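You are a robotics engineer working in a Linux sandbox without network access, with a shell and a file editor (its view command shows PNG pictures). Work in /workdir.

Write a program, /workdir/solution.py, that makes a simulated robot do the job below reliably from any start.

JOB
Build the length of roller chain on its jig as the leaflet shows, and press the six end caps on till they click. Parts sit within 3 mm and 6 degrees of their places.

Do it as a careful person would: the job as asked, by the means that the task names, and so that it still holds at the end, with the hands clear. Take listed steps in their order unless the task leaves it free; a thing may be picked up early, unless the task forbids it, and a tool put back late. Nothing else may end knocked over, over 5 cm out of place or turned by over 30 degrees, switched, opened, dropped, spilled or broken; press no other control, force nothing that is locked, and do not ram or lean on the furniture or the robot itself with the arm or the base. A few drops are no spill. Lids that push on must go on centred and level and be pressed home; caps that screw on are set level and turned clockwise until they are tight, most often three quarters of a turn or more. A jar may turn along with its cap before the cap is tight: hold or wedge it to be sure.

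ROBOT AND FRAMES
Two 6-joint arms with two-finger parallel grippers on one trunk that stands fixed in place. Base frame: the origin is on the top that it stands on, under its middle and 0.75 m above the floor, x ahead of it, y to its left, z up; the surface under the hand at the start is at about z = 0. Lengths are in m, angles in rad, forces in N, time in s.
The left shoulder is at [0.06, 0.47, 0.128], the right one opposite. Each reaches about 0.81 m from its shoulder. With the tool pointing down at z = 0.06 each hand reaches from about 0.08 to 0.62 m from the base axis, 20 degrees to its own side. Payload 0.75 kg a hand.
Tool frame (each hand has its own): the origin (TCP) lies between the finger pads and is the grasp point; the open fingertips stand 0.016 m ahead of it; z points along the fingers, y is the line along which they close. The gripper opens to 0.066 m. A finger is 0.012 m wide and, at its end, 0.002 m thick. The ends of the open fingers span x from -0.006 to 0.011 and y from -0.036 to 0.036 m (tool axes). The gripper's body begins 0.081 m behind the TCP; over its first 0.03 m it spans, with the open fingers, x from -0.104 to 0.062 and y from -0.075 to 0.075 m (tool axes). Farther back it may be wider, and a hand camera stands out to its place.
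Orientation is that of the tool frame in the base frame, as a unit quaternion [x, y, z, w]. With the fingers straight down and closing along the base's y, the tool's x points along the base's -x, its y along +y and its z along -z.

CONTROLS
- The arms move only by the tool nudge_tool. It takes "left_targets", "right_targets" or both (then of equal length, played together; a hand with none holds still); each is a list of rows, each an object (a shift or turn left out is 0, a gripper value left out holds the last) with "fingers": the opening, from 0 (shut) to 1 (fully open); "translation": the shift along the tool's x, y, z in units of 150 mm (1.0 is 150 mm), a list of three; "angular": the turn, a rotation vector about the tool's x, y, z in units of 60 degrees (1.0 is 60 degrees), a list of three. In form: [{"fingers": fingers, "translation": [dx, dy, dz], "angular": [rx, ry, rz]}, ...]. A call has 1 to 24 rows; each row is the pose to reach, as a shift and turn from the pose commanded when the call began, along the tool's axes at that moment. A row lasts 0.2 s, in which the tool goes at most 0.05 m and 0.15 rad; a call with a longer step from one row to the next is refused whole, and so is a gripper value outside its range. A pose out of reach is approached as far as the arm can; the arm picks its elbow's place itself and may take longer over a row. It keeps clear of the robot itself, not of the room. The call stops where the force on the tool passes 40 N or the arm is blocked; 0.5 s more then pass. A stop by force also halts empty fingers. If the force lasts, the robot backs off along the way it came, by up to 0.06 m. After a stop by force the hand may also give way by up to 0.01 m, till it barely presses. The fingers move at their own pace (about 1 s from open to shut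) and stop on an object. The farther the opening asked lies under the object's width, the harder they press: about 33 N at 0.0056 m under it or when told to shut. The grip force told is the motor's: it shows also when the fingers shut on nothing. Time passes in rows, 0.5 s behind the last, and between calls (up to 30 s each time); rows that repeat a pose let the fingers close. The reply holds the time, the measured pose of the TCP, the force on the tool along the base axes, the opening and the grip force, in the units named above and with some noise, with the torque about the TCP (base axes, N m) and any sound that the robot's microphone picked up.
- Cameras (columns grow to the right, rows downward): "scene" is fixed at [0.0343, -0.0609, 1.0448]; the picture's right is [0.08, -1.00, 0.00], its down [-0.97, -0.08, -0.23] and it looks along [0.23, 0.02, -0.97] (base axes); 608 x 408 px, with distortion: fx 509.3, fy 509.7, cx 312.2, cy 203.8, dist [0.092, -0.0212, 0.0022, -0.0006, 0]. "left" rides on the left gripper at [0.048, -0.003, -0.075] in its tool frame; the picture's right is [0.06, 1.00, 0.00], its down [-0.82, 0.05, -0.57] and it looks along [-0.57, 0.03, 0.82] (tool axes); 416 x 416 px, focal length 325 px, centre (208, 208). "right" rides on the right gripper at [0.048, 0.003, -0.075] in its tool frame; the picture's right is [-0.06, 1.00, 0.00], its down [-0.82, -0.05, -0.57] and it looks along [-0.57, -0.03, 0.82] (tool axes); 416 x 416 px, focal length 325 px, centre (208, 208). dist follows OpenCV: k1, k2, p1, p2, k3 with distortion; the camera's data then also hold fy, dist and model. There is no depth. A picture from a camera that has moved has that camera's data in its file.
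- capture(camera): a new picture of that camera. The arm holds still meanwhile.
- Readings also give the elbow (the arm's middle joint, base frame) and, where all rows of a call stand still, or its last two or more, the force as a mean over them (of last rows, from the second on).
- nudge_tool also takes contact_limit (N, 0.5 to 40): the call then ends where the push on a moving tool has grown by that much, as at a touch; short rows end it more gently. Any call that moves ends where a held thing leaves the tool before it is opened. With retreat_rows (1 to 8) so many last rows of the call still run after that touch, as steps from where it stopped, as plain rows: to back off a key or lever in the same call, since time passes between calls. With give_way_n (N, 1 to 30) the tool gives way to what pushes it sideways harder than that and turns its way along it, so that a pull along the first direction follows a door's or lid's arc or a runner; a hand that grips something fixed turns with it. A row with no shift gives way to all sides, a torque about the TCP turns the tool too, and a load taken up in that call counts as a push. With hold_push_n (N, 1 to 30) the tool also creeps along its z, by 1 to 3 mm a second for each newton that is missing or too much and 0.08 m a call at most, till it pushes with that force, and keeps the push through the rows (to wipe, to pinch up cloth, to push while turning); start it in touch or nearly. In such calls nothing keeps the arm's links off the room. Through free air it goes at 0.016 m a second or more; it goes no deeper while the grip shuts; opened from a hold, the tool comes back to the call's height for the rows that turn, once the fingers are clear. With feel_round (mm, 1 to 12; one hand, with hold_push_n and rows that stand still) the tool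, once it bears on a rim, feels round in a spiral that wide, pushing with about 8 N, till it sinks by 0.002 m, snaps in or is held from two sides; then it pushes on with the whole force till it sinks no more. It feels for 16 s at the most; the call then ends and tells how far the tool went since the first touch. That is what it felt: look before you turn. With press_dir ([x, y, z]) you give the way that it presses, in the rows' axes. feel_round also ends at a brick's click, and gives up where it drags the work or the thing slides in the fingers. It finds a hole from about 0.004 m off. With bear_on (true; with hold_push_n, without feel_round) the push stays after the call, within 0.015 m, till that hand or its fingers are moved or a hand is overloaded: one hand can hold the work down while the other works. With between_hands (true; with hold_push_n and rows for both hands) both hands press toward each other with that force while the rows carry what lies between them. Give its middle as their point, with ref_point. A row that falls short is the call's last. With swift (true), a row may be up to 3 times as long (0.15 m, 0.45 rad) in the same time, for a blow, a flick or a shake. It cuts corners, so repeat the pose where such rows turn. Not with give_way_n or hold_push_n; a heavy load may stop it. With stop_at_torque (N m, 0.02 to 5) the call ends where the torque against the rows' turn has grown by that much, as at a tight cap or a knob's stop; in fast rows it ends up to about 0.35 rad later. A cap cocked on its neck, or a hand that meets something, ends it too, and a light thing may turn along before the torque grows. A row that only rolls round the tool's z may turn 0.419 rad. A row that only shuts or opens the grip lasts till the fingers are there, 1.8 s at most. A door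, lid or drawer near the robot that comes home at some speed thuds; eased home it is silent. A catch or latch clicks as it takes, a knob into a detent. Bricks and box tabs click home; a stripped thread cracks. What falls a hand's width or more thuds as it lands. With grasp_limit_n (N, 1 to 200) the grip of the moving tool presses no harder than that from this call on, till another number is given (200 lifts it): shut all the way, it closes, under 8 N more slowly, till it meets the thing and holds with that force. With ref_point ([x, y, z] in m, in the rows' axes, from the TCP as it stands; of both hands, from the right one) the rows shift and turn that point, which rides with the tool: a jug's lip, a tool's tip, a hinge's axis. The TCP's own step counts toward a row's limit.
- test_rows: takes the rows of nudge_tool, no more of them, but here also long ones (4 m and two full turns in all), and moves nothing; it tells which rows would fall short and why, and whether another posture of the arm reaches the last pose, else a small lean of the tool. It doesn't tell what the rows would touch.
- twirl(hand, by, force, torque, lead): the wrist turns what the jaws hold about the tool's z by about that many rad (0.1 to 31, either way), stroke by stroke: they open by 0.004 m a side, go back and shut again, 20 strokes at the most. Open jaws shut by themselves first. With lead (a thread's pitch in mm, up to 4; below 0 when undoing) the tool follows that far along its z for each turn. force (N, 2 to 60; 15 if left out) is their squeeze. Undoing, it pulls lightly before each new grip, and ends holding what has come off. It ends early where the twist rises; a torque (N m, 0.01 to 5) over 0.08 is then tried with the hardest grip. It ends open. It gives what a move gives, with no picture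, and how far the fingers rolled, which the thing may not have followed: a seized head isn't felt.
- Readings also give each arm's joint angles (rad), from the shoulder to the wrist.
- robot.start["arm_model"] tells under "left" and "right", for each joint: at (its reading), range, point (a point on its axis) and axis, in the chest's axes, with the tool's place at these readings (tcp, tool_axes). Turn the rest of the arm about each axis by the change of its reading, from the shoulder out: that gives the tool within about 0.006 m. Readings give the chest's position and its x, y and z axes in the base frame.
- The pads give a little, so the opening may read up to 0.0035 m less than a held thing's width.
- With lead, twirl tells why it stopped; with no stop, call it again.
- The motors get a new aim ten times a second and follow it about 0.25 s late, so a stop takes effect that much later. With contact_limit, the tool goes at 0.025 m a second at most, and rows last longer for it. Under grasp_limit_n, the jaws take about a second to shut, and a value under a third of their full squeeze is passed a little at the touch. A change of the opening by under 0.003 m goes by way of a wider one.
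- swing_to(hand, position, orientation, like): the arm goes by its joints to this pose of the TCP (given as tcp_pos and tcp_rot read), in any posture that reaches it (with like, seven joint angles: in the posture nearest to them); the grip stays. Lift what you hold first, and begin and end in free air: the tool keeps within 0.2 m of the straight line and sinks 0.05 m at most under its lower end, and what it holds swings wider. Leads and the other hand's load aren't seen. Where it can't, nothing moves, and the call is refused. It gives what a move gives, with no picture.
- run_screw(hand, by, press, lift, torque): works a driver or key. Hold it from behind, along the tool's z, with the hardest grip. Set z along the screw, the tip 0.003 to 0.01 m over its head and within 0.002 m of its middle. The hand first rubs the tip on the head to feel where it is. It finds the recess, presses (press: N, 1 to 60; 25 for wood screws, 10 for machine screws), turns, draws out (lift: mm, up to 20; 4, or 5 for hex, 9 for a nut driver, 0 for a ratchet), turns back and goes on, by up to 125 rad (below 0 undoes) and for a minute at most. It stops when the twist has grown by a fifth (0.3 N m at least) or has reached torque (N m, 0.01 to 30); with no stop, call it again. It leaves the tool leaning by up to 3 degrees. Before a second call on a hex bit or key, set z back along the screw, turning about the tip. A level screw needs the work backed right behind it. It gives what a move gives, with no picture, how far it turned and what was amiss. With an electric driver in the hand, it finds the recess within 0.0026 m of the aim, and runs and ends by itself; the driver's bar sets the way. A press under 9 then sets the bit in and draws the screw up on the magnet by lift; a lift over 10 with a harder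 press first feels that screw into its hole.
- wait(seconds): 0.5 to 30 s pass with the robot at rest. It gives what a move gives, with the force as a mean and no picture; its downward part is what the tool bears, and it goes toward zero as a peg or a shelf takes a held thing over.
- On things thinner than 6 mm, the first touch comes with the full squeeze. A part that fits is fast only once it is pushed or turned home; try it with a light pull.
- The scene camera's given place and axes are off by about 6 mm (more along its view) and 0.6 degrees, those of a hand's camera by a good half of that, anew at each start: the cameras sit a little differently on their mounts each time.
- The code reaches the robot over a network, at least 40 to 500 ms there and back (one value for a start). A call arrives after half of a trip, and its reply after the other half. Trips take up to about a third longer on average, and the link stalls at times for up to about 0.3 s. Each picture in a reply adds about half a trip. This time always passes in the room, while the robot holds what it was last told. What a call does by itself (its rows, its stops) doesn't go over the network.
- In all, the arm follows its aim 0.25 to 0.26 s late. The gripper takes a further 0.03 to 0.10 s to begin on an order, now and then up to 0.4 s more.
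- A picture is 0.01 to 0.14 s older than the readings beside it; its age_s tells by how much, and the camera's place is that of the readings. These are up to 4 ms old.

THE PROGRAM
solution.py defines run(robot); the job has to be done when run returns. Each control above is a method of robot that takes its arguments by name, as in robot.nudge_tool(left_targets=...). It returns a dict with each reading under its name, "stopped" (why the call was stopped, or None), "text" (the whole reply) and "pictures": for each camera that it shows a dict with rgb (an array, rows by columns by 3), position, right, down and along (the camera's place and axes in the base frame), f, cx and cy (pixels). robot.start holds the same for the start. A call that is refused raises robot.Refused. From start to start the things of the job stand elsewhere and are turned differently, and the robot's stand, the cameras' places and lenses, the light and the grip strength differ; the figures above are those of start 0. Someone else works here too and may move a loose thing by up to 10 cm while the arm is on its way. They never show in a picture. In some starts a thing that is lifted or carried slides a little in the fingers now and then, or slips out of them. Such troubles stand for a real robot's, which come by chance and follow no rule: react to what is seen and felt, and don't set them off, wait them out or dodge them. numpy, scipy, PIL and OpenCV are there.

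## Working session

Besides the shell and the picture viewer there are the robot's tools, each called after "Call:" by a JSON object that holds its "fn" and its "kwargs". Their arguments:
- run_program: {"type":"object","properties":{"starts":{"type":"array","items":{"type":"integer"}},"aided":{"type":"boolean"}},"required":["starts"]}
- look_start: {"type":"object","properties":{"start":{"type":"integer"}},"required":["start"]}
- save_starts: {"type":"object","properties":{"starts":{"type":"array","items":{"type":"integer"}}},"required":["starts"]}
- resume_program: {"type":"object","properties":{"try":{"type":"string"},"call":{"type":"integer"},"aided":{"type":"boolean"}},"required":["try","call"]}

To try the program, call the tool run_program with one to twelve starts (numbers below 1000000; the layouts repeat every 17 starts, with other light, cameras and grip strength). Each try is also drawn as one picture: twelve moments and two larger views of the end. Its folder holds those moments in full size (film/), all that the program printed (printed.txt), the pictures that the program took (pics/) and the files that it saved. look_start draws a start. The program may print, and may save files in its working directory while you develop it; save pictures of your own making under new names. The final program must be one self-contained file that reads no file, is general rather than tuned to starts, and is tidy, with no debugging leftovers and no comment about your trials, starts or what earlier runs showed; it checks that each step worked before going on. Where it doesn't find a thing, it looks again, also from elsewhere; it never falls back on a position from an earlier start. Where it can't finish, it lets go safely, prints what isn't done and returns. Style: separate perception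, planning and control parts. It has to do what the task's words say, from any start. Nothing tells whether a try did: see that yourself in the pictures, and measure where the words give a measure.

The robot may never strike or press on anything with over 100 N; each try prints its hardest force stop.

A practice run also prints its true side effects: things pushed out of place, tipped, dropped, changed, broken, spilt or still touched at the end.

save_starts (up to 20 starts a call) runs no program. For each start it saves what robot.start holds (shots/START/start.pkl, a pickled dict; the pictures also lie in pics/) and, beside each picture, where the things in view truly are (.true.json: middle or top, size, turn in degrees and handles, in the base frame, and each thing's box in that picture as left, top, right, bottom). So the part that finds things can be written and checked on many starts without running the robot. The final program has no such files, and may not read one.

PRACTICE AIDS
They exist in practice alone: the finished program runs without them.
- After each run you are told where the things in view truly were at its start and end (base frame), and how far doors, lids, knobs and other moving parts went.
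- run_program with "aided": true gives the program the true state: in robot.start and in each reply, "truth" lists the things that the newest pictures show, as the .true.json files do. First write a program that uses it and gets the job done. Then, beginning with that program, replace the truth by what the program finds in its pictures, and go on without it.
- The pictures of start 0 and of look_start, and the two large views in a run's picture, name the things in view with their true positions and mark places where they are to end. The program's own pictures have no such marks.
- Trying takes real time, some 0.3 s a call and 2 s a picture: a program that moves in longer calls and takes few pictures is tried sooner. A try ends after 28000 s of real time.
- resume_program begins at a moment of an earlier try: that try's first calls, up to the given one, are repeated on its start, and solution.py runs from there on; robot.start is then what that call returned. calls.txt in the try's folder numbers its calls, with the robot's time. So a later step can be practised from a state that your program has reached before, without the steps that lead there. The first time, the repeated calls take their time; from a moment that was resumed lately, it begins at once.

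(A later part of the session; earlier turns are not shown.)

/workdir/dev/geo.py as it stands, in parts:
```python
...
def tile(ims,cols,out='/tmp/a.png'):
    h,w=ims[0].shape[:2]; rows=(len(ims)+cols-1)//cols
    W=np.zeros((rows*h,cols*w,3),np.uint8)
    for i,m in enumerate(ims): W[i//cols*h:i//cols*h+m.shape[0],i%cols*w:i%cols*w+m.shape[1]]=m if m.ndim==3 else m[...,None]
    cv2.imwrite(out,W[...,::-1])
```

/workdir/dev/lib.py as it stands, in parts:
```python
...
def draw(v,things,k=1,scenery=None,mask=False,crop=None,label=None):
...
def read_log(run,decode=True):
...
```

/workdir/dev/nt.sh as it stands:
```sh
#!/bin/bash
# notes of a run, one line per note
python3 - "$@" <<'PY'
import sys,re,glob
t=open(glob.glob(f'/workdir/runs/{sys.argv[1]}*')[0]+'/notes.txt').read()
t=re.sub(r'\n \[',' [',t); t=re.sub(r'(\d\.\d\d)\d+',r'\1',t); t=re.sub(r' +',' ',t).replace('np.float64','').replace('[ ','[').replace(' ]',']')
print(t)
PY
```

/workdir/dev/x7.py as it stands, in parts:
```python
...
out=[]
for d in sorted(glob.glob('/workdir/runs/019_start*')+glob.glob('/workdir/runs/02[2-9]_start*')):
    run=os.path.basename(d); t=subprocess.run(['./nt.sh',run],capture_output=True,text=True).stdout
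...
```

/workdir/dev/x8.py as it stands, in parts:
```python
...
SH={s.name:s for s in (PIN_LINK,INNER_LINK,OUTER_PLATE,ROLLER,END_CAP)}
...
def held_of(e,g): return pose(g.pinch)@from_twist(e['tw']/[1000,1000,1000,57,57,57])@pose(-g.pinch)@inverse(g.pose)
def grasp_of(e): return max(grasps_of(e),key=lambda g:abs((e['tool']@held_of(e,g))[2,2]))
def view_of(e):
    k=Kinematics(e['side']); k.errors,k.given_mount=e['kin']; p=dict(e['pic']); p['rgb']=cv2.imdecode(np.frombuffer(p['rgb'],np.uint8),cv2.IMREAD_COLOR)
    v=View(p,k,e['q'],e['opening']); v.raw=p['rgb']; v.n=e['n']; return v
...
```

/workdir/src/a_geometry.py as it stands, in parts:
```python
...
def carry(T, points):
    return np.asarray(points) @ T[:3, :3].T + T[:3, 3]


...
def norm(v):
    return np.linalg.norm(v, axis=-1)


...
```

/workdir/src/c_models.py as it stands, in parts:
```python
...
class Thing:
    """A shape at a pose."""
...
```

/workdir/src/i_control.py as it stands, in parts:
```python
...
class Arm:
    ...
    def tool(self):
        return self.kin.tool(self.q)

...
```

```bash
cd /workdir/dev; w() { ./nt.sh $1 | awk -v a=$2 -v b=$3 '{n=substr($1,2)+0; if(n>=a&&n<=b) print}' | cut -c1-140; echo; }; w 024_start154 1015 1060; sed -i "s/02\[2-9\]_start\*/02[24-9]_start*/" x7.py; python x7.py; python x8.py | grep "^024"; cat > y1.py <<'E'
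from x8 import *
ims=[]; run=sys.argv[1]
for a in sys.argv[2:]:
    if '_' in a: run=a; continue
    e=[e for e in D if e['run']==run and e['n']==int(a)][0]; g=grasp_of(e); v=view_of(e); sh=SH[e['name']]; T=v.tool@held_of(e,g)
    c=(carry(v.tool,g.pinch),400)
    ims+= [draw(v,[],2,crop=c),draw(v,[Thing(sh,T)],2,crop=c)]
    print(a,e['truth'] and (e['truth']['centre'],e['truth']['tilt']),carry(T,sh.middle)*1000)
tile(ims,4)
E
python y1.py 024_start154 1061 1073 1091 1107 1116 024_start157 529 741 024_start164 654
```

```text
#1030 side 0.65 [-1. 1.3 -1.4 0.4 0.1 -0.1]
#1030 MOVE end cap 3 right 2.1 [378.7 -38.4 8.2] slot w 15.8 lean 60 at [0. 0. 8.5] deep 12.0
#1033 close 0.69 0.66 36 [-0.3 -0.5 -0.6 -2.1 0.2 0.5]
#1040 take miss [0.1 0.3 0.6] open 14.5
#1046 in hand 0.74 [-2.5 0.3 5. -0.7 -2.4 -0.6]
#1049 dip [[2.2 1.5 -2.1]]
#1051 in hand 0.62 [-2.2 0.2 4.3 -0.5 -3. -0.4]
#1051 enter [0. 0.] [[4.2 3.4 -2.4]]
#1053 in hand 0.7 [-1.8 0.2 3.9 -0.6 -2.5 -0.5]
#1059 dip [[0.4 1.1 -1.9]]

1428
024_start153 412 inner link 55 0.72 [ 0.4 -0.3  2.7  0.4  3.2  0.4] tilt 0.7 true 4 [ 6.2 -1.7 -1.3]
024_start153 414 inner link 55 0.71 [ 0.5 -0.3  2.7 -0.   3.9  0.2] tilt 0.5 true 4 [ 6.  -1.9 -0.8]
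024_start153 420 inner link 55 0.66 [ 0.8 -0.3  1.9 -0.4  3.2 -0. ] tilt 0.9 true 4 [ 5.1 -1.5 -1. ]
024_start153 422 inner link 55 0.72 [ 0.5 -0.3  2.7 -0.5  3.4 -0.1] tilt 0.8 true 4 [ 5.7 -2.  -1.4]
024_start153 428 inner link 55 0.65 [ 0.5 -0.3  2.7 -0.5  3.7  0. ] tilt 0.4 true 4 [ 5.5 -2.  -1.3]
024_start153 436 inner link 55 0.72 [ 0.9 -0.3  1.9  0.1  3.4  0.2] tilt 0.1 true 4 [ 5.  -1.9 -1.2]
024_start153 438 inner link 55 0.75 [ 0.5 -0.3  2.7 -0.4  3.8 -0. ] tilt 0.2 true 4 [ 6.  -1.4 -1.2]
024_start153 444 inner link 55 0.63 [ 0.6 -0.3  2.7 -0.1  4.   0.1] tilt 0.3 true 4 [ 5.4 -1.9 -1.3]
024_start153 446 inner link 55 0.71 [ 0.5 -0.3  2.7  0.1  4.1  0.3] tilt 0.3 true 4 [ 5.9 -1.7 -1. ]
024_start153 453 inner link 55 0.61 [ 0.6 -0.3  2.7  0.   4.2  0.3] tilt 0.7 true 4 [ 5.5 -2.  -0.7]
024_start153 455 inner link 55 0.73 [ 0.5 -0.3  2.9 -0.1  4.3  0.2] tilt 0.6 true 4 [ 6.  -1.3 -1.1]
024_start153 463 inner link 55 0.65 [ 0.5 -0.3  2.8  0.1  4.2  0.3] tilt 0.9 true 4 [ 5.7 -2.2 -1.3]
024_start153 475 inner link 55 0.65 [ 0.5 -0.3  2.9 -0.8  4.4 -0.2] tilt 0.3 true 4 [ 5.9 -1.9 -1.4]
024_start153 477 inner link 55 0.74 [ 0.5 -0.3  2.9 -0.9  4.3 -0.2] tilt 0.4 true 4 [ 5.3 -1.3 -1.5]
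024_start153 483 inner link 55 0.65 [ 0.5 -0.4  3.  -0.6  4.3 -0. ] tilt 0.4 true 5 [ 5.7 -2.  -1.3]
024_start153 485 inner link 55 0.69 [ 0.4 -0.4  3.  -1.   4.  -0.3] tilt 0.6 true 5 [ 5.7 -1.4 -1. ]
024_start153 493 inner link 55 0.62 [ 0.5 -0.4  2.9 -0.8  4.3 -0.1] tilt 0.7 true 4 [ 5.5 -2.1 -0.9]
024_start153 495 inner link 55 0.73 [ 0.4 -0.3  2.9 -0.7  3.9 -0. ] tilt 0.7 true 5 [ 6.3 -1.8 -1.4]
024_start153 501 inner link 55 0.68 [ 0.5 -0.4  2.9 -0.5  3.7  0.1] tilt 0.4 true 4 [ 5.5 -2.  -1.2]
024_start153 503 inner link 55 0.74 [ 0.4 -0.3  2.9 -0.6  3.5  0. ] tilt 0.7 true 4 [ 5.9 -1.7 -1.6]
024_start153 510 inner link 55 0.6 [ 0.5 -0.4  2.8 -0.4  3.8  0.1] tilt 0.7 true 4 [ 5.8 -1.5 -1.2]
024_start153 512 inner link 55 0.7 [ 0.5 -0.3  2.9 -0.2  3.8  0.3] tilt 0.5 true 4 [ 5.7 -1.9 -1.6]
024_start153 517 inner link 55 0.63 [-5.8 -1.1 13.7  1.8  3.5  1.5] tilt 0.7 true 4 [17.9 -2.8 -1.5]
024_start153 519 inner link 55 0.72 [ 0.3 -0.5  3.1 -0.2  3.7  0.3] tilt 0.7 true 4 [ 6.5 -1.7 -1.6]
024_start153 524 inner link 55 0.64 [ 0.5 -0.4  2.8 -0.4  4.   0.1] tilt 1.0 true 4 [ 5.8 -1.4 -1.4]
024_start154 843 end cap 0 0.74 [ 0.  -0.   0.2 -0.3 -0.4 -0. ] tilt 0.9 true 4 [7.  2.6 0.8]
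024_start154 984 end cap 125 0.75 [-0.1  0.  -0.7  0.2 12.2  0.3] tilt 21.3 true 82 [ 8.1  1.6 -1.6]
024_start154 1012 end cap 125 0.77 [-0.3 -0.4  0.4 -1.7 14.9 -2.6] tilt 18.2 true 87 [ 8.1  3.6 -0.7]
024_start154 1046 end cap 60 0.74 [-2.5  0.3  5.  -0.7 -2.4 -0.6] tilt 2.3 true 9 [13.4  2.4 -1.2]
024_start154 1051 end cap 60 0.62 [-2.2  0.2  4.3 -0.5 -3.  -0.4] tilt 3.1 true 9 [12.   2.7 -1. ]
024_start154 1053 end cap 60 0.7 [-1.8  0.2  3.9 -0.6 -2.5 -0.5] tilt 2.9 true 9 [11.9  3.  -1.2]
024_start154 1061 end cap 60 0.6 [-1.7  0.3  3.6 -0.5 -2.8 -0.7] tilt 1.8 true 8 [11.7  2.6 -0.8]
024_start154 1063 end cap 60 0.69 [-1.7  0.3  3.6 -0.7 -2.5 -0.8] tilt 1.6 true 8 [11.1  3.  -0.9]
024_start154 1071 end cap 60 0.6 [-1.6  0.1  3.2 -0.3 -3.  -0.5] tilt 2.4 true 9 [10.8  2.5 -0.7]
024_start154 1073 end cap 60 0.74 [-2.5  0.1  5.  -0.3 -2.5 -0.5] tilt 2.0 true 9 [13.   2.5 -1.2]
024_start154 1081 end cap 60 0.63 [-2.1 -0.2  4.2  0.6 -2.9 -0.1] tilt 2.3 true 8 [12.8  2.3 -0.6]
024_start154 1083 end cap 60 0.7 [-2.  -0.2  4.   0.7 -2.8 -0.3] tilt 2.2 true 9 [11.9  2.3 -1.2]
024_start154 1089 end cap 60 0.66 [-1.9 -0.1  4.   0.5 -2.5 -0.5] tilt 1.2 true 7 [11.4  2.8 -1. ]
024_start154 1091 end cap 60 0.72 [-4.2  0.1  7.8 -0.1 -2.3 -0.8] tilt 1.1 true 8 [16.6  2.2 -1.1]
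024_start154 1098 end cap 60 0.65 [-4.   0.3  7.7 -0.6 -2.  -1.2] tilt 1.2 true 8 [15.6  3.  -1.6]
024_start154 1100 end cap 60 0.74 [-2.2  0.6  4.6 -1.4 -2.5 -1.9] tilt 1.6 true 8 [12.5  3.1 -1.9]
024_start154 1107 end cap 60 0.63 [-5.8  0.  10.5  0.2 -3.  -0.8] tilt 1.8 true 8 [19.9  1.7 -1. ]
024_start154 1109 end cap 60 0.68 [-5.5 -0.1  9.9  0.5 -3.1 -0.6] tilt 1.9 true 8 [18.6  2.  -1.1]
024_start154 1116 end cap 60 0.67 [-3.1 -0.7  5.9  2.2 -3.1  0.3] tilt 1.4 true 6 [13.8  1.9 -1.5]
024_start157 529 roller 45 0.67 [-0.  -0.2  2.8 -0.4  5.5 -0.1] tilt 4.7 true 2 [ 0.8  5.7 -3.3]
024_start157 536 roller 45 0.68 [ 0.7 -0.2  0.9 -0.4  5.8 -0.2] tilt 0.4 true 7 [ 0.7  4.7 -2.4]
024_start157 729 roller 45 0.67 [ 0.5 -0.3  1.8  0.7  6.1 -0.4] tilt 4.7 true 1 [-0.5  3.5 -1.4]
024_start157 741 roller 45 0.72 [ 1.3 -0.4  1.1  0.7  6.4 -0.5] tilt 0.2 true 6 [-0.9  4.4 -1.1]
024_start157 743 roller 45 0.72 [ 1.4 -0.5  0.9  0.7  6.6 -0.6] tilt 0.4 true 6 [-0.3  5.3 -0.6]
024_start157 764 roller 45 0.69 [ 1.3 -0.5  0.9  0.8  6.2 -0.5] tilt 1.8 true 7 [-1.1  4.4 -0.3]
024_start161 428 outer plate 30 0.9 [ 2.1  0.7  0.9 -0.1 -0.4 -0.3] tilt 0.9 true 4 [-1.3  1.   0.1]
024_start163 912 roller 25 0.81 [ -3.7   0.4  -0.3   0.6 -15.1   0.7] tilt 16.1 true 1 [ -3.6 -15.8   0.2]
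024_start163 914 roller 25 0.74 [ -2.5   0.4  -1.5   0.7 -15.    0.7] tilt 15.3 true 1 [ -4.1 -15.1   1.6]
024_start163 924 roller 25 0.68 [ -3.8   0.4  -0.    0.6 -14.7   0.6] tilt 0.5 true 15 [ -4.1 -14.5  -3.7]
024_start163 1197 roller 25 0.7 [-0.8  0.1 -0.   2.1 -0.3  1.2] tilt 2.9 true 0 [-5.8 -2.7 -0.3]
024_start163 1209 roller 25 0.72 [-2.3  0.   1.7  2.2 -0.6  1.2] tilt 0.4 true 3 [-5.3 -2.8 -3.1]
024_start163 1221 roller 25 0.66 [-1.2  0.1  0.3  2.1 -1.   1.1] tilt 0.4 true 3 [-5.4 -3.3 -1.2]
024_start163 1223 roller 25 0.63 [-1.2  0.1  0.3  2.1 -1.   1.1] tilt 0.2 true 3 [-5.4 -2.8 -0.5]
024_start163 1228 roller 25 0.65 [-1.2  0.1  0.3  2.  -0.9  1.1] tilt 0.2 true 3 [-5.3 -3.  -1.2]
024_start163 1230 roller 25 0.66 [-1.1  0.1  0.2  2.  -0.7  1. ] tilt 0.3 true 3 [-5.1 -2.3 -0.7]
024_start164 654 roller 35 0.81 [ 3.7 -0.8 -2.   1.  13.  -1.2] tilt 13.1 true 1 [ 0.6 13.6  2.4]
024_start164 664 roller 35 0.81 [ 4.3 -0.8 -1.8  1.  12.5 -1.1] tilt 1.2 true 16 [ 1.1 16.  -0.7]
1061 ([0.259, -0.081, 0.162], 172) [270.65 -78.43 161.17]
1073 ([0.261, -0.079, 0.176], 171) [274.02 -76.52 174.81]
1091 ([0.257, -0.081, 0.177], 172) [273.58 -78.77 175.95]
1107 ([0.258, -0.084, 0.162], 172) [277.92 -82.27 160.99]
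1116 ([0.249, -0.081, 0.154], 174) [262.76 -79.09 152.52]
529 ([0.258, 0.116, 0.223], 2) [258.76 121.67 219.72]
741 ([0.261, 0.08, 0.211], 6) [260.13  84.37 209.94]
654 ([0.261, 0.047, 0.23], 1) [261.58  60.57 232.44]
```

View /tmp/a.png

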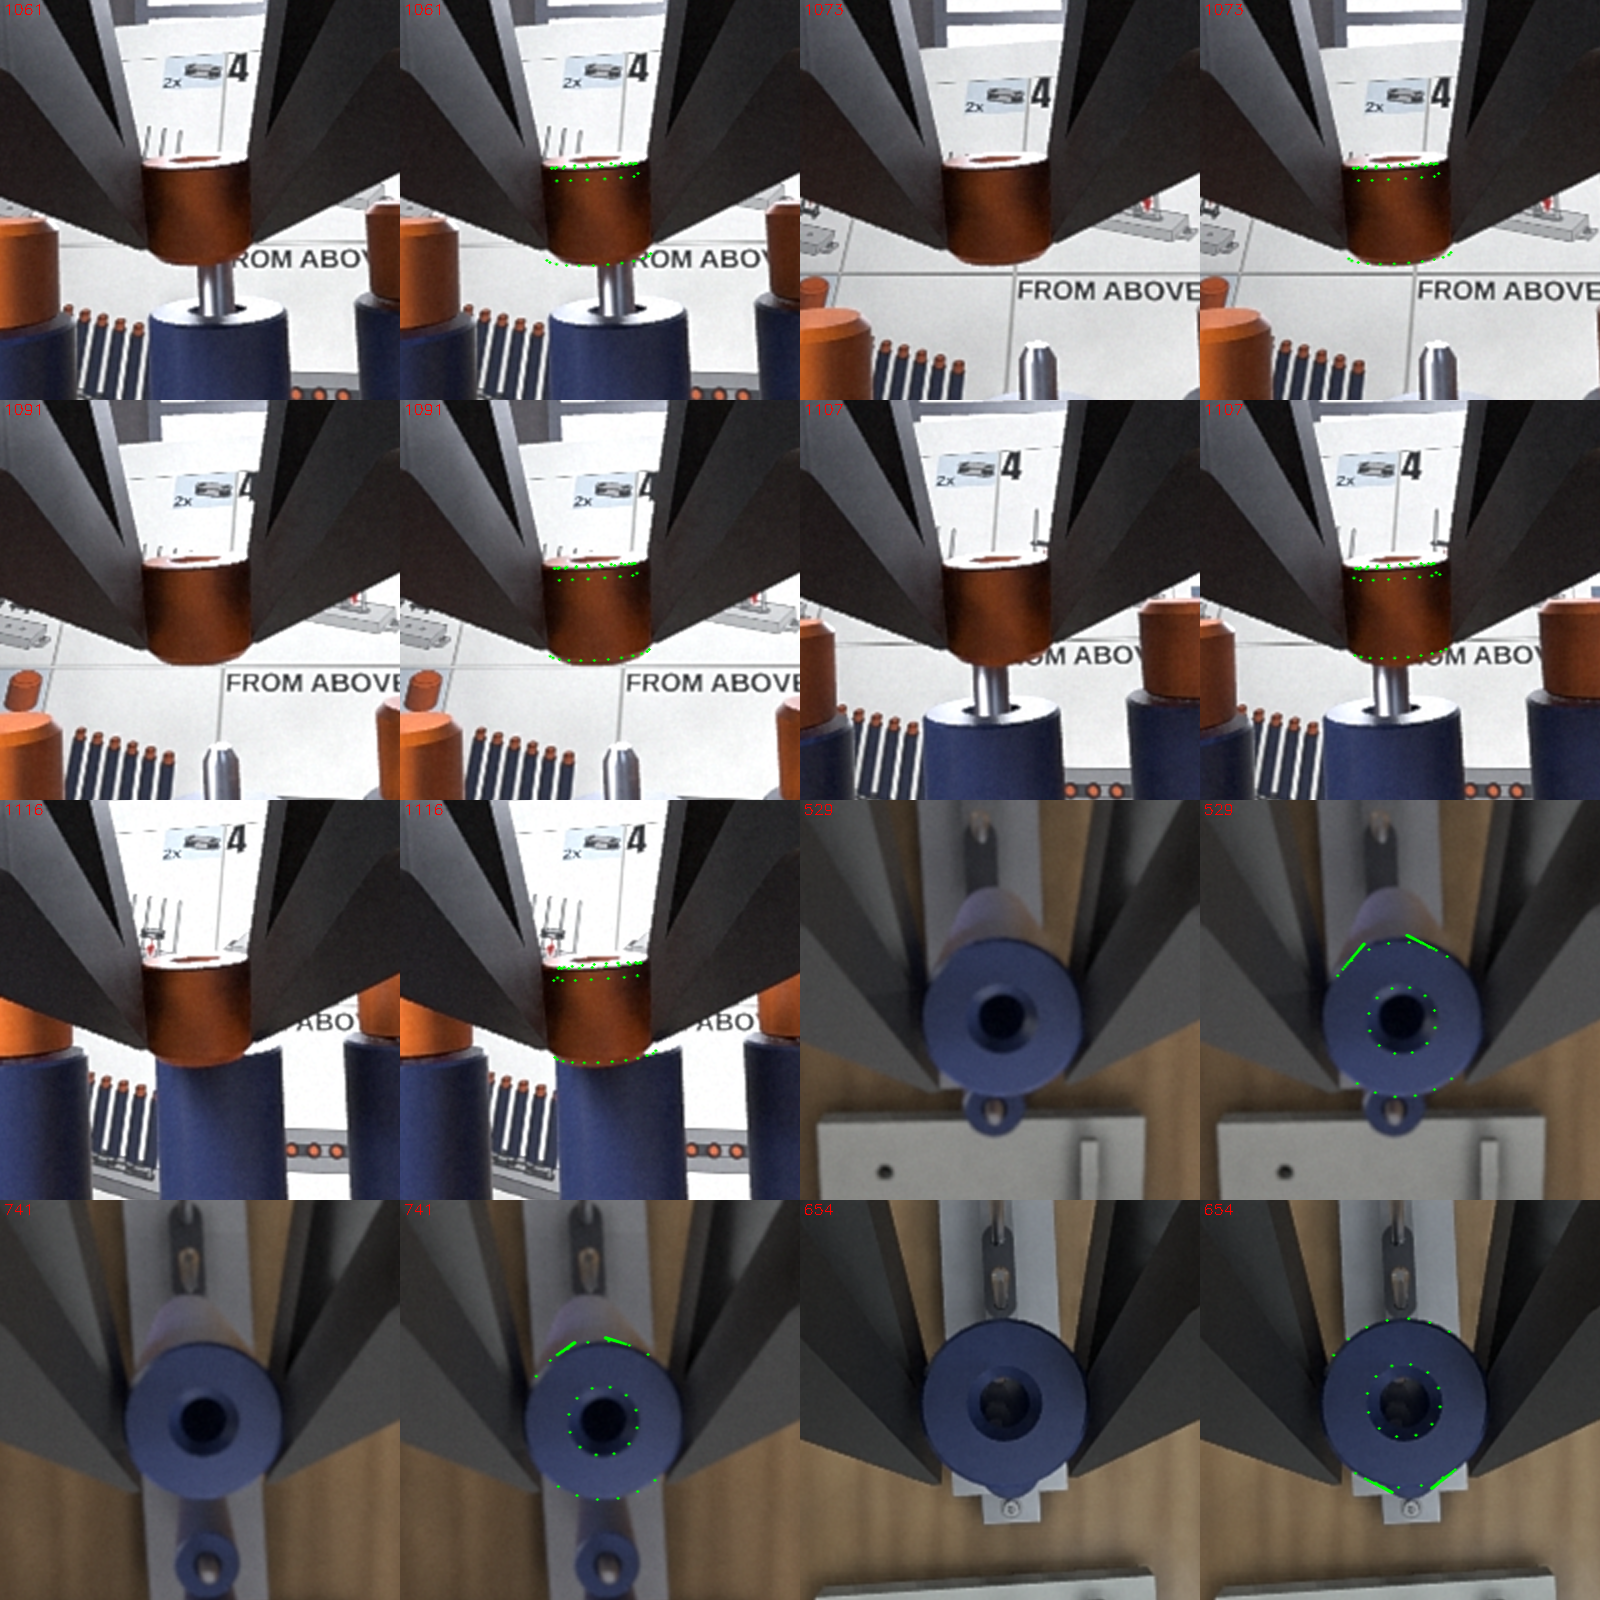

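```bash
cd /workdir/dev; w() { ./nt.sh $1 | awk -v a=$2 -v b=$3 '{n=substr($1,2)+0; if(n>=a&&n<=b) print}' | cut -c1-170; echo; }; w 024_start154 955 1033; cat > tr.py <<'E'
"""True places of a kind of part over a range of calls."""
from lib import *
L=read_log(sys.argv[1],False); seen=[]
for i in range(int(sys.argv[2]),min(int(sys.argv[3]),len(L))):
    for t in L[i][2].get('truth') or []:
        if sys.argv[4] in t['name'] and 'tray' not in t['name'] and not any(norm(np.array(t['centre'])-s)<0.003 and abs(u-t['tilt'])<4 for s,u in seen): seen.append((np.array(t['centre']),t['tilt'])); print(i,t['centre'],t['yaw'],t['tilt'])
E
python tr.py 024_start154 955 1045 "end cap"; python tr.py 024_start154 0 100 "end cap"; ./nt.sh 022_start137 | grep "MOVE end cap"
```

```text
#962 seat end cap 6 0.7 0.7 -1.0
#966 side 0.73 [0.1 1.3 0.8 0. -0.1 1.]
#966 MOVE end cap 3 right 9.2 [239.9 -364.9 22.1] [140. -13.3 10.4] w 15.8 lean 125 at [0. 0. 6.5] deep 13.5
#970 close 0.71 0.69 42 [0.1 -0.5 0.7 -3.8 1.7 0.]
#978 take miss [1.1 -0.4 1.1] open 15.0
#984 in hand 0.75 [-0.1 0. -0.7 0.2 12.2 0.3]
#996 side 0.52 [-0.9 -3.7 -0.8 -3.6 0.1 0.8]
#998 MOVE end cap 3 left 7.1 [143.3 -19. 8.2] [380. -33.3 10.4] w 15.8 lean 125 at [0. 0. 6.5] deep 13.5
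#1001 close 0.55 0.59 52 [-0.4 0.2 -0.1 0.5 -0.1 -0.1]
#1007 take miss [-0.1 -0. -0.] open 14.7
#1012 in hand 0.77 [-0.3 -0.4 0.4 -1.7 14.9 -2.6]
#1030 side 0.65 [-1. 1.3 -1.4 0.4 0.1 -0.1]
#1030 MOVE end cap 3 right 2.1 [378.7 -38.4 8.2] slot w 15.8 lean 60 at [0. 0. 8.5] deep 12.0
#1033 close 0.69 0.66 36 [-0.3 -0.5 -0.6 -2.1 0.2 0.5]

955 [0.26, -0.052, 0.154] -133.0 0
955 [0.229, -0.367, 0.023] -89.0 0
979 [0.23, -0.367, 0.051] -89.0 0
980 [0.229, -0.368, 0.205] -89.0 0
981 [0.172, -0.093, 0.203] -20.0 77
982 [0.134, -0.023, 0.194] 30.0 78
983 [0.131, -0.02, 0.04] 22.0 82
985 [0.133, -0.023, 0.013] 43.0 71
986 [0.132, -0.021, 0.01] 44.0 70
991 [0.136, -0.019, 0.008] 87.0 86
1008 [0.135, -0.018, 0.031] 145.0 86
1009 [0.135, -0.018, 0.196] 144.0 86
1010 [0.365, -0.027, 0.2] 153.0 87
1011 [0.371, -0.046, 0.043] 152.0 87
1013 [0.371, -0.044, 0.02] 98.0 72
1014 [0.371, -0.043, 0.014] 98.0 72
1022 [0.372, -0.044, 0.009] 99.0 72
1024 [0.372, -0.041, 0.008] 89.0 86
1041 [0.373, -0.043, 0.029] 51.0 87
1042 [0.374, -0.043, 0.198] 56.0 87
1043 [0.266, -0.087, 0.204] 0.0 174
1044 [0.259, -0.084, 0.206] 3.0 171
0 [0.228, -0.302, 0.023] -89.0 0
0 [0.229, -0.367, 0.023] -89.0 0
#768 MOVE end cap 1 right 0.0 [285.5 -298.4 23.8] slot w 15.8 lean 10 at [0. 0. 8.5] deep 12.0
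#814 MOVE end cap 2 right 0.0 [238.3 -299.3 23.3] slot w 15.8 lean 0 at [0. 0. 8.5] deep 12.0
#857 MOVE end cap 3 right 0.0 [286.8 -363.4 23.9] slot w 15.8 lean 0 at [0. 0. 8.5] deep 12.0
#892 MOVE end cap 4 right 0.0 [240. -364.6 24.4] slot w 15.8 lean 0 at [0. 0. 8.5] deep 12.0
#923 MOVE end cap 5 right 0.0 [288.6 -428.5 24.4] slot w 15.8 lean 0 at [0. 0. 8.5] deep 12.0
#962 MOVE end cap 6 right 0.0 [241.7 -430.2 25.8] slot w 15.8 lean 0 at [0. 0. 8.5] deep 12.0
```

```bash
cd /workdir; ls; wc -l src/*.py; cat dev/build.sh; cat dev/nt.sh
```

```text
dev
pics
runs
shots
solution.py
src
start0
   109 src/a_geometry.py
   126 src/b_shape.py
   167 src/c_models.py
    95 src/d_kinematics.py
   267 src/e_vision.py
    59 src/f_calibration.py
   327 src/g_find.py
   120 src/h_planning.py
   240 src/hh_moves.py
   141 src/i_control.py
   173 src/j_hand.py
   255 src/k_job.py
  2079 total
#!/bin/bash
cd /workdir
export LC_ALL=C
if [ "$1" = final ]; then cat src/*.py | grep -v '^ *note(' > solution.py; else cat src/*.py dev/devwrap.py > solution.py; fi
python -c "import solution" && wc -l solution.py
#!/bin/bash
# notes of a run, one line per note
python3 - "$@" <<'PY'
import sys,re,glob
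t=open(glob.glob(f'/workdir/runs/{sys.argv[1]}*')[0]+'/notes.txt').read()
t=re.sub(r'\n \[',' [',t); t=re.sub(r'(\d\.\d\d)\d+',r'\1',t); t=re.sub(r' +',' ',t).replace('np.float64','').replace('[ ','[').replace(' ]',']')
print(t)
PY
```

```bash
cd /workdir; cat src/g_find.py
```

```text
# ======================================================================================================
# Perception: finding the trays, the leaflet and the parts
# ======================================================================================================

SIGHT_RANGE = 0.45
SURE, LIKELY, DOUBTFUL = 0.55, 0.44, 0.3        # shares of a thing's edges that the pictures bear out
QUARTER = np.pi / 2
# How a part may lie: its turn, the yaws to try, and how far along its own z the spot that gives it away may be (mm).
USUAL_RESTS = [(PIN_LINK, np.eye(3), range(0, 180, 10), 0), (INNER_LINK, np.eye(3), range(0, 180, 12), 0),
               (OUTER_PLATE, np.eye(3), range(0, 180, 12), 0), (ROLLER, np.eye(3), [0], 0), (END_CAP, np.eye(3), [0], 0),
               (END_CAP, rot_x(np.pi), [0], 0), (END_CAP, rot_x(QUARTER), range(0, 360, 20), 7)]
OTHER_RESTS = [(INNER_LINK, rot_x(QUARTER), range(0, 180, 12), 7)] \
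    + [(shape, turn, range(0, 360, 15), 0) for shape in (INNER_LINK, OUTER_PLATE)
       for turn in (rot_y(20 * DEG), rot_x(22 * DEG))]


def find_tray(views, shape, low, high):
    """The tray within these bounds, or None."""
    chart = Chart(low, high, 2 * MM)
    tray = Thing(shape, chart.best_outline(chart.outlines(views, 16 * MM, 2 * MM), shape, ACROSS + steps(44, 2) * DEG)[1])
    fit(views, [Guess(tray, ON_TABLE)], (6, 4, 2))
    return tray if support(views, tray)[0] > DOUBTFUL else None


def find_leaflet(views):
    poses = [pose([0.5, 0, 6 * MM], rot_z(ACROSS + yaw) @ rot_x(-30 * DEG)) for yaw in steps(27, 3) * DEG]
    leaflet = search(views, LEAFLET, poses, grid(steps(0.12, 0.006), steps(0.25, 0.01), [0]), 3)[0][1]
    fit(views, [Guess(leaflet, ON_TABLE, pose(leaflet.pose[:3, 3]))], (10, 6, 4, 2))
    return leaflet if support(views, leaflet)[0] > LIKELY else None


def floor_height(points, fixtures):
    """The height of the table, or of the fixture, under each point."""
    height = np.zeros(len(points))
    for thing in fixtures:
        own = carry(inverse(thing.pose), points)
        for x, y, a, b, _, top in thing.shape.boxes:
            height = np.maximum(height, top * ((np.abs(own[:, 0] - x) < a) & (np.abs(own[:, 1] - y) < b)))
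    return height


def resting(shape, turn, along=0.0):
    """The shape's pose when it rests so turned on z = 0, with that point of its own z axis over the origin."""
    return pose(-turn[:, 2] * [1, 1, 0] * along - (np.vstack(shape.solids) @ turn[2]).min() * UP, turn)


def odd_spots(views, low, high, fixtures, others):
    """Places just above the table or a fixture where the views agree that something lies, the clearest first."""
    def raised(places):
        return np.column_stack([places[:, :2], np.minimum(floor_height(places, fixtures) + 7 * MM, 25 * MM)])

    chart = Chart(low, high, 2.5 * MM)
    points = raised(chart.places.reshape(-1, 3))
    votes = np.array([np.where(norm(points - view.eye) < SIGHT_RANGE,
                               view.pick(view.oddness(fixtures, others), view.project(points)), np.inf) for view in views])
    count = np.isfinite(votes).sum(0)
    agreed = np.where(count > 1, np.take_along_axis(np.sort(votes, 0), count[None] // 4, 0)[0], 0)
    odd = cv2.GaussianBlur(agreed.reshape(chart.places.shape[:2]), (0, 0), 2).ravel()
    points, odd, spots = points[odd > 0.2], odd[odd > 0.2], []
    while odd.any():
        peak = spot = points[odd.argmax()]
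        for _ in range(3):
            spot = points[(norm(points - spot) < 0.022) & (odd > 0.6 * odd.max())].mean(0)
        spots.append(raised(spot[None])[0])
        odd[np.minimum(norm(points - peak), norm(points - spot)) < 0.018] = 0
    return spots


def views_of(views, point, scenery, most=6):
    """The nearest of the views that show the point."""
    showing = [view for view in views if norm(view.eye - point) < SIGHT_RANGE and view.shows(point[None], scenery)[0]]
    return sorted(showing, key=lambda view: norm(view.eye - point))[:most]


def around(things, point, but=None, within=0.15):
    return [thing for thing in things if thing is not but and thing.distance(point[None])[0] < within]


def suits(shape, colour):
    """Caps are orange, rollers blue, and the rest is steel."""
    red, green, blue = colour + 5
    if shape is END_CAP:
        return red > 1.33 * green
    return blue > 1.25 * red if shape is ROLLER else red < 1.2 * green and blue < 1.7 * red


def refit(views, part, scenery, tilt=0.01):
    """Fits a part that is known within a few millimetres, and notes how well the views bear it out."""
    scenery, about = around(scenery, part.middle, part), pose(part.middle)
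    yaws = steps(0 if part.shape.round and abs(part.pose[2, 2]) > 0.9 else 6, 3) * DEG
    poses = [about @ pose(turn=rot_z(yaw)) @ inverse(about) @ part.pose for yaw in yaws]
    part = search(views, part.shape, poses, grid(steps(3 * MM, MM), steps(3 * MM, MM), [0]), 0.8, scenery)[0][1]
    fit(views, [Guess(part, [2 * MM, 2 * MM, 0.7 * MM + 0.02 * tilt, tilt, tilt, 0.1])],
        (2.5, 1.5, 1.5) if tilt < 0.05 else (4, 3, 2.5, 2, 1.5), scenery)
    part.share, amount = support(views, part, scenery)
    part.evidence = (part.share - DOUBTFUL) * amount
    return part


def sunk(part, things):
    """Whether the part reaches into the table or into one of the things; those drawn with room to spare aside."""
    things = [thing for thing in things if thing not in BODY and thing.shape is not LEAFLET]
    return gaps(carry(part.pose, part.shape.balls[:, :3]), np.zeros(1), things).min() < -2.5 * MM \
        or any(thing.shape is part.shape and norm(thing.middle - part.middle) < 8 * MM for thing in things)


def rested(views, spot, rests, fixtures, scenery):
    """For each way to rest, the part that fits best near the spot, with its score."""
    colours = [view.colours(view.project(spot[None]))[0] for view in views]
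    floors = np.unique(floor_height(spot + grid(steps(8 * MM, 8 * MM), steps(8 * MM, 8 * MM), [0]), fixtures))
    shifts, trials = grid(steps(12 * MM, 2 * MM), steps(12 * MM, 2 * MM), [0]), []
    for (shape, turn, yaws, along), floor in itertools.product(rests, floors):
        if np.mean([suits(shape, colour) for colour in colours]) > 0.3:
            rest = resting(shape, turn, along * MM)
            poses = [pose([*spot[:2], floor], rot_z(yaw * DEG)) @ rest for yaw in yaws]
            trials.append(search(views[:4], shape, poses, shifts, 1.6, scenery)[0])
    return sorted(trials, key=lambda trial: -trial[0])[:4]


def toppled(views, spot, shape, scenery):
    """Ways in which a long part may lie or lean near the spot, with their scores. A stretch of its shaft is sought
    first, and then where along that the ends are."""
    shaft, stretches, trials = SHAFTS[shape], [], []
    for yaw in np.arange(0, 360, 6) * DEG:
        poses = [pose(spot, rot_z(yaw) @ rot_x(lean * DEG)) for lean in (108, 99, 90, 81, 72, 60, 45, 30)]
        shifts = grid(steps(24 * MM, 2 * MM), [0], steps(15 * MM, 3 * MM) + 6 * MM) @ rot_z(yaw).T
        stretches.append(search(views[:5], shaft, poses, shifts, 1.6, scenery)[0])
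    for _, stretch in sorted(stretches, key=lambda entry: -entry[0])[:4]:
        fit(views, [Guess(stretch, [3 * MM] * 3 + [0.1] * 3)], (4, 3, 2, 1.5), scenery)
        about = pose(stretch.middle, stretch.pose[:3, :3])
        poses = [about @ pose(turn=flip) @ pose((along - shape.middle[2]) * UP)
                 for flip in (np.eye(3), rot_x(np.pi)) for along in steps(0.072, 0.008)]
        poses = [T for T in poses if not sunk(Thing(shape, shifted(T, 2 * MM * UP)), scenery)]
        shifts = grid(steps(MM, MM), steps(2 * MM, 2 * MM), steps(4 * MM, MM)) @ about[:3, :3].T
        trials += sorted(search(views, shape, poses, shifts, 0.8, scenery), key=lambda trial: -trial[1].evidence)[:2]
    return trials


def identify(views, trials, scenery, tilt):
    """The part among the trials that best explains what the views show, or None."""
    parts = [refit(views, part, scenery, tilt) for score, part in trials if score > 0.2]
    return max((part for part in parts if part.evidence > 35 and not sunk(part, scenery)),
               key=lambda part: part.evidence, default=None)


def in_hand(view, held, pinch):
    """The held part as the view shows it, in the tool's frame. It may have slid between the fingers. That it has
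    turned there is believed only if the view shows it clearly, since a part that is seen end on may seem so anyway."""
    def slides(half, step):
        return grid(steps(half, step), [0], steps(half, step)) @ view.tool[:3, :3].T

    def fitted(part):
        fit([view], [Guess(part, [1.5 * MM, 0.5 * MM, 1.5 * MM, 0.015, 0.03, 0.06], about)], (7, 5, 3, 2, 1.5))
        part.share, amount = support([view], part)
        part.evidence = (part.share - 0.2) * amount
        return part

    def sought(poses, shifts):
        return [fitted(part) for _, part in search([view], held.shape, poses, shifts, 2.5)[:3]]

    expected = view.tool @ held.pose
    about = view.tool @ pose(pinch, frame_along([0, 1, 0], held.pose[:3, 2] + 0.01 * UP))
    same = fitted(Thing(held.shape, expected))
    slid = sought([shifted(expected, slide) for slide in slides(12 * MM, 4 * MM)], slides(2.4 * MM, 1.2 * MM))
    turned = sought([about @ pose(turn=rot_y(turn)) @ inverse(about) @ expected for turn in steps(28, 2) * DEG],
                    slides(12 * MM, 1.2 * MM))
    best = max([same] + slid, key=lambda part: part.share + 0.05 * (part is same))
    best = max([best] + [part for part in turned if part.share > best.share + 0.1 and part.evidence > best.evidence],
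               key=lambda part: part.share)
    best.pose = inverse(view.tool) @ best.pose
    return best


# ======================================================================================================
# Perception: what is known of the table
# ======================================================================================================

PIN_TOP = 156.5 * MM
# The leaflet's steps: the part, its places along the jig (in half pitches), its height when seated, and the height
# at which it first meets the jig or the pins.
STEPS = [(PIN_LINK, (-4, 0, 4), 11.3 * MM, JIG.high[2]), (INNER_LINK, (-2, 2), 22.2 * MM, PIN_TOP),
         (OUTER_PLATE, (-4, 0, 4), 36.1 * MM, PIN_TOP), (ROLLER, (-5, -3, -1, 1, 3, 5), 38.5 * MM, PIN_TOP),
         (END_CAP, (-5, -3, -1, 1, 3, 5), 147.9 * MM, PIN_TOP)]
# The share of a part's edges that shows when it is on its seat, and that the chain without it does not mimic.
SEATED = {PIN_LINK: 0.4, INNER_LINK: 0.22, OUTER_PLATE: 0.36, ROLLER: 0.45, END_CAP: 0.45}
TABLE_HALF_WIDTH = 0.66


class Slot(Thing):
    """A part's place in the chain."""

    def __init__(self, shape, T, entry, number):
        super().__init__(shape, T)
        self.name = '%s %d' % (shape.name, number)
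        self.depth = entry - T[2, 3]
        self.tried = self.filled = self.checked = self.home = False


class Scene:
    """The jig with its slots, the trays, the leaflet and the loose parts."""

    def __init__(self, jig):
        self.jig, self.trays, self.leaflet, self.loose = jig, [], None, []
        self.slots = [Slot(shape, jig.pose @ pose([place * PIN_X * MM, 0, seat]), entry, i + 1)
                      for shape, places, seat, entry in STEPS for i, place in enumerate(places)]
        self.low = np.array([-0.03, jig.pose[1, 3] - TABLE_HALF_WIDTH + 0.03])
        self.high = np.array([0.7, jig.pose[1, 3] + TABLE_HALF_WIDTH - 0.03])

    @property
    def fixtures(self):
        return [self.jig] + self.trays

    @property
    def others(self):
        return BODY + [self.leaflet] * (self.leaflet is not None) + self.loose + [slot for slot in self.slots if slot.filled]

    @property
    def things(self):
        return self.fixtures + self.others

    def lacks(self, shape):
        return sum(slot.shape is shape and not slot.filled for slot in self.slots) \
            > sum(part.shape is shape for part in self.loose)

    @property
    def complete(self):
        return not any(self.lacks(step[0]) for step in STEPS)

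    @property
    def due(self):
        """The empty slots of the leaflet's first unfinished step."""
        empty = [slot for slot in self.slots if not slot.filled]
        return [slot for slot in empty if slot.shape is empty[0].shape]

    def vacate(self, slot):
        """Counts the part in this slot as a loose one, and returns it."""
        slot.filled = slot.checked = slot.home = False
        self.loose.append(Thing(slot.shape, slot.pose))
        return self.loose[-1]

    def find_fixtures(self, views):
        middle = self.jig.pose[1, 3]
        trays = [find_tray(views, PLATE_TRAY, (0, middle - 0.05), (0.6, self.high[1] + 0.05)),
                 find_tray(views, ROLLER_TRAY, (0, self.low[1] - 0.05), (0.6, middle + 0.05))]
        self.trays = [tray for tray in trays if tray is not None]
        self.leaflet = find_leaflet(views) or self.leaflet

    def spots(self, views):
        return odd_spots(views, self.low, self.high, self.fixtures, self.others)

    def explain(self, views, spot, any_posture):
        """The lacking part that gives this spot away, or None."""
        showing, scenery = views_of(views, spot, self.things), around(self.things, spot, within=0.2)
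        if len(showing) < 2 or any(part.distance(spot[None])[0] < 8 * MM for part in self.loose):
            return None
        rests = [rest for rest in USUAL_RESTS + OTHER_RESTS * any_posture if self.lacks(rest[0])]
        trials = rested(showing, spot, rests, self.fixtures, scenery)
        for shape in SHAFTS:
            trials += toppled(showing, spot, shape, scenery) if any_posture and self.lacks(shape) else []
        return identify(showing, trials, scenery, 0.12 if any_posture else 0.01)

    def blind_spots(self, views):
        """Places within the arms' reach that hardly any view shows."""
        points = grid(np.arange(0, 0.58, 0.03), np.arange(self.low[1], self.high[1], 0.03), [0.025])
        points = points[(np.hypot(points[:, 0] - 0.06, np.abs(points[:, 1]) - 0.47) < 0.6)
                        & (gaps(points, np.zeros(1), self.others) > 0.02)]
        counts = sum(view.shows(points, self.others) & (norm(points - view.eye) < SIGHT_RANGE) for view in views)
        points, spots = points[counts < 3], []
        while len(points):
            spots.append(points[(norm(points[:, None] - points) < 0.07).sum(1).argmax()])
            points = points[norm(points - spots[-1]) > 0.07]
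        return spots

    def find_parts(self, views):
        """Adds the parts that lie as usual and show clearly."""
        for most in (45, 10):
            for spot in [] if self.complete else self.spots(views)[:most]:
                part = self.explain(views, spot, False)
                if part is not None and part.share > SURE:
                    self.loose.append(part)

    def find_odd_parts(self, views):
        """Adds, of each kind that is lacking, the likeliest part in any posture."""
        spots, added = [] if self.complete else self.spots(views)[:8], set()
        for part in sorted(filter(None, (self.explain(views, spot, True) for spot in spots)), key=lambda part: -part.evidence):
            if part.share > LIKELY and part.shape not in added and not sunk(part, self.loose):
                self.loose.append(part)
                added.add(part.shape)

    def follow(self, views, part):
        """Fits a loose part anew. Returns whether it is still there."""
        things = [thing for thing in self.things if thing is not part]
        level, tilted = (refit(views, part, things, tilt) for tilt in (0.01, 0.12))
        best = tilted if tilted.share > level.share + 0.06 else level
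        part.share = best.share
        if best.share > LIKELY - 0.04:
            part.pose = best.pose
        return best.share > LIKELY - 0.04

    def forget_moved_parts(self, views):
        for part in list(self.loose):
            showing = views_of(views, part.middle, [thing for thing in self.things if thing is not part])
            enough = min(part.share - 0.08, SURE)
            if sunk(part, self.slots) or not (showing and self.follow(showing, part) and part.share > enough):
                self.loose.remove(part)

    def strays(self, views):
        """The trays and parts that the views should show well but don't."""
        strays = []
        for thing in self.trays + self.loose:
            near = [view for view in views if norm(view.eye - thing.middle) < SIGHT_RANGE - 0.07]
            share, amount = support(near, thing, around(self.things, thing.middle, thing))
            if amount > 80 and share < DOUBTFUL and refit(near, thing, self.things).share < DOUBTFUL + 0.05:
                strays.append(thing)
        return strays

    def seated(self, views, slot):
        """Whether the views show a part on the slot's seat, and do not show it better farther up."""
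        scenery, shifts = around(self.things, slot.middle, slot), grid(steps(MM, MM), steps(MM, MM), [0])
        heights = np.arange(-1, slot.depth / MM + 4, 1.5) * MM
        scores = np.array([search(views, slot.shape, [shifted(slot.pose, height * UP)], shifts, 0.8, scenery)[0][0]
                           for height in heights])
        seated = scores[heights < 3 * MM].max()
        note('seat', slot.name, round(seated, 2), round(scores.max(), 2), heights[scores.argmax()] * 1000)
        return seated > max(SEATED[slot.shape], scores.max() - 0.08)
```

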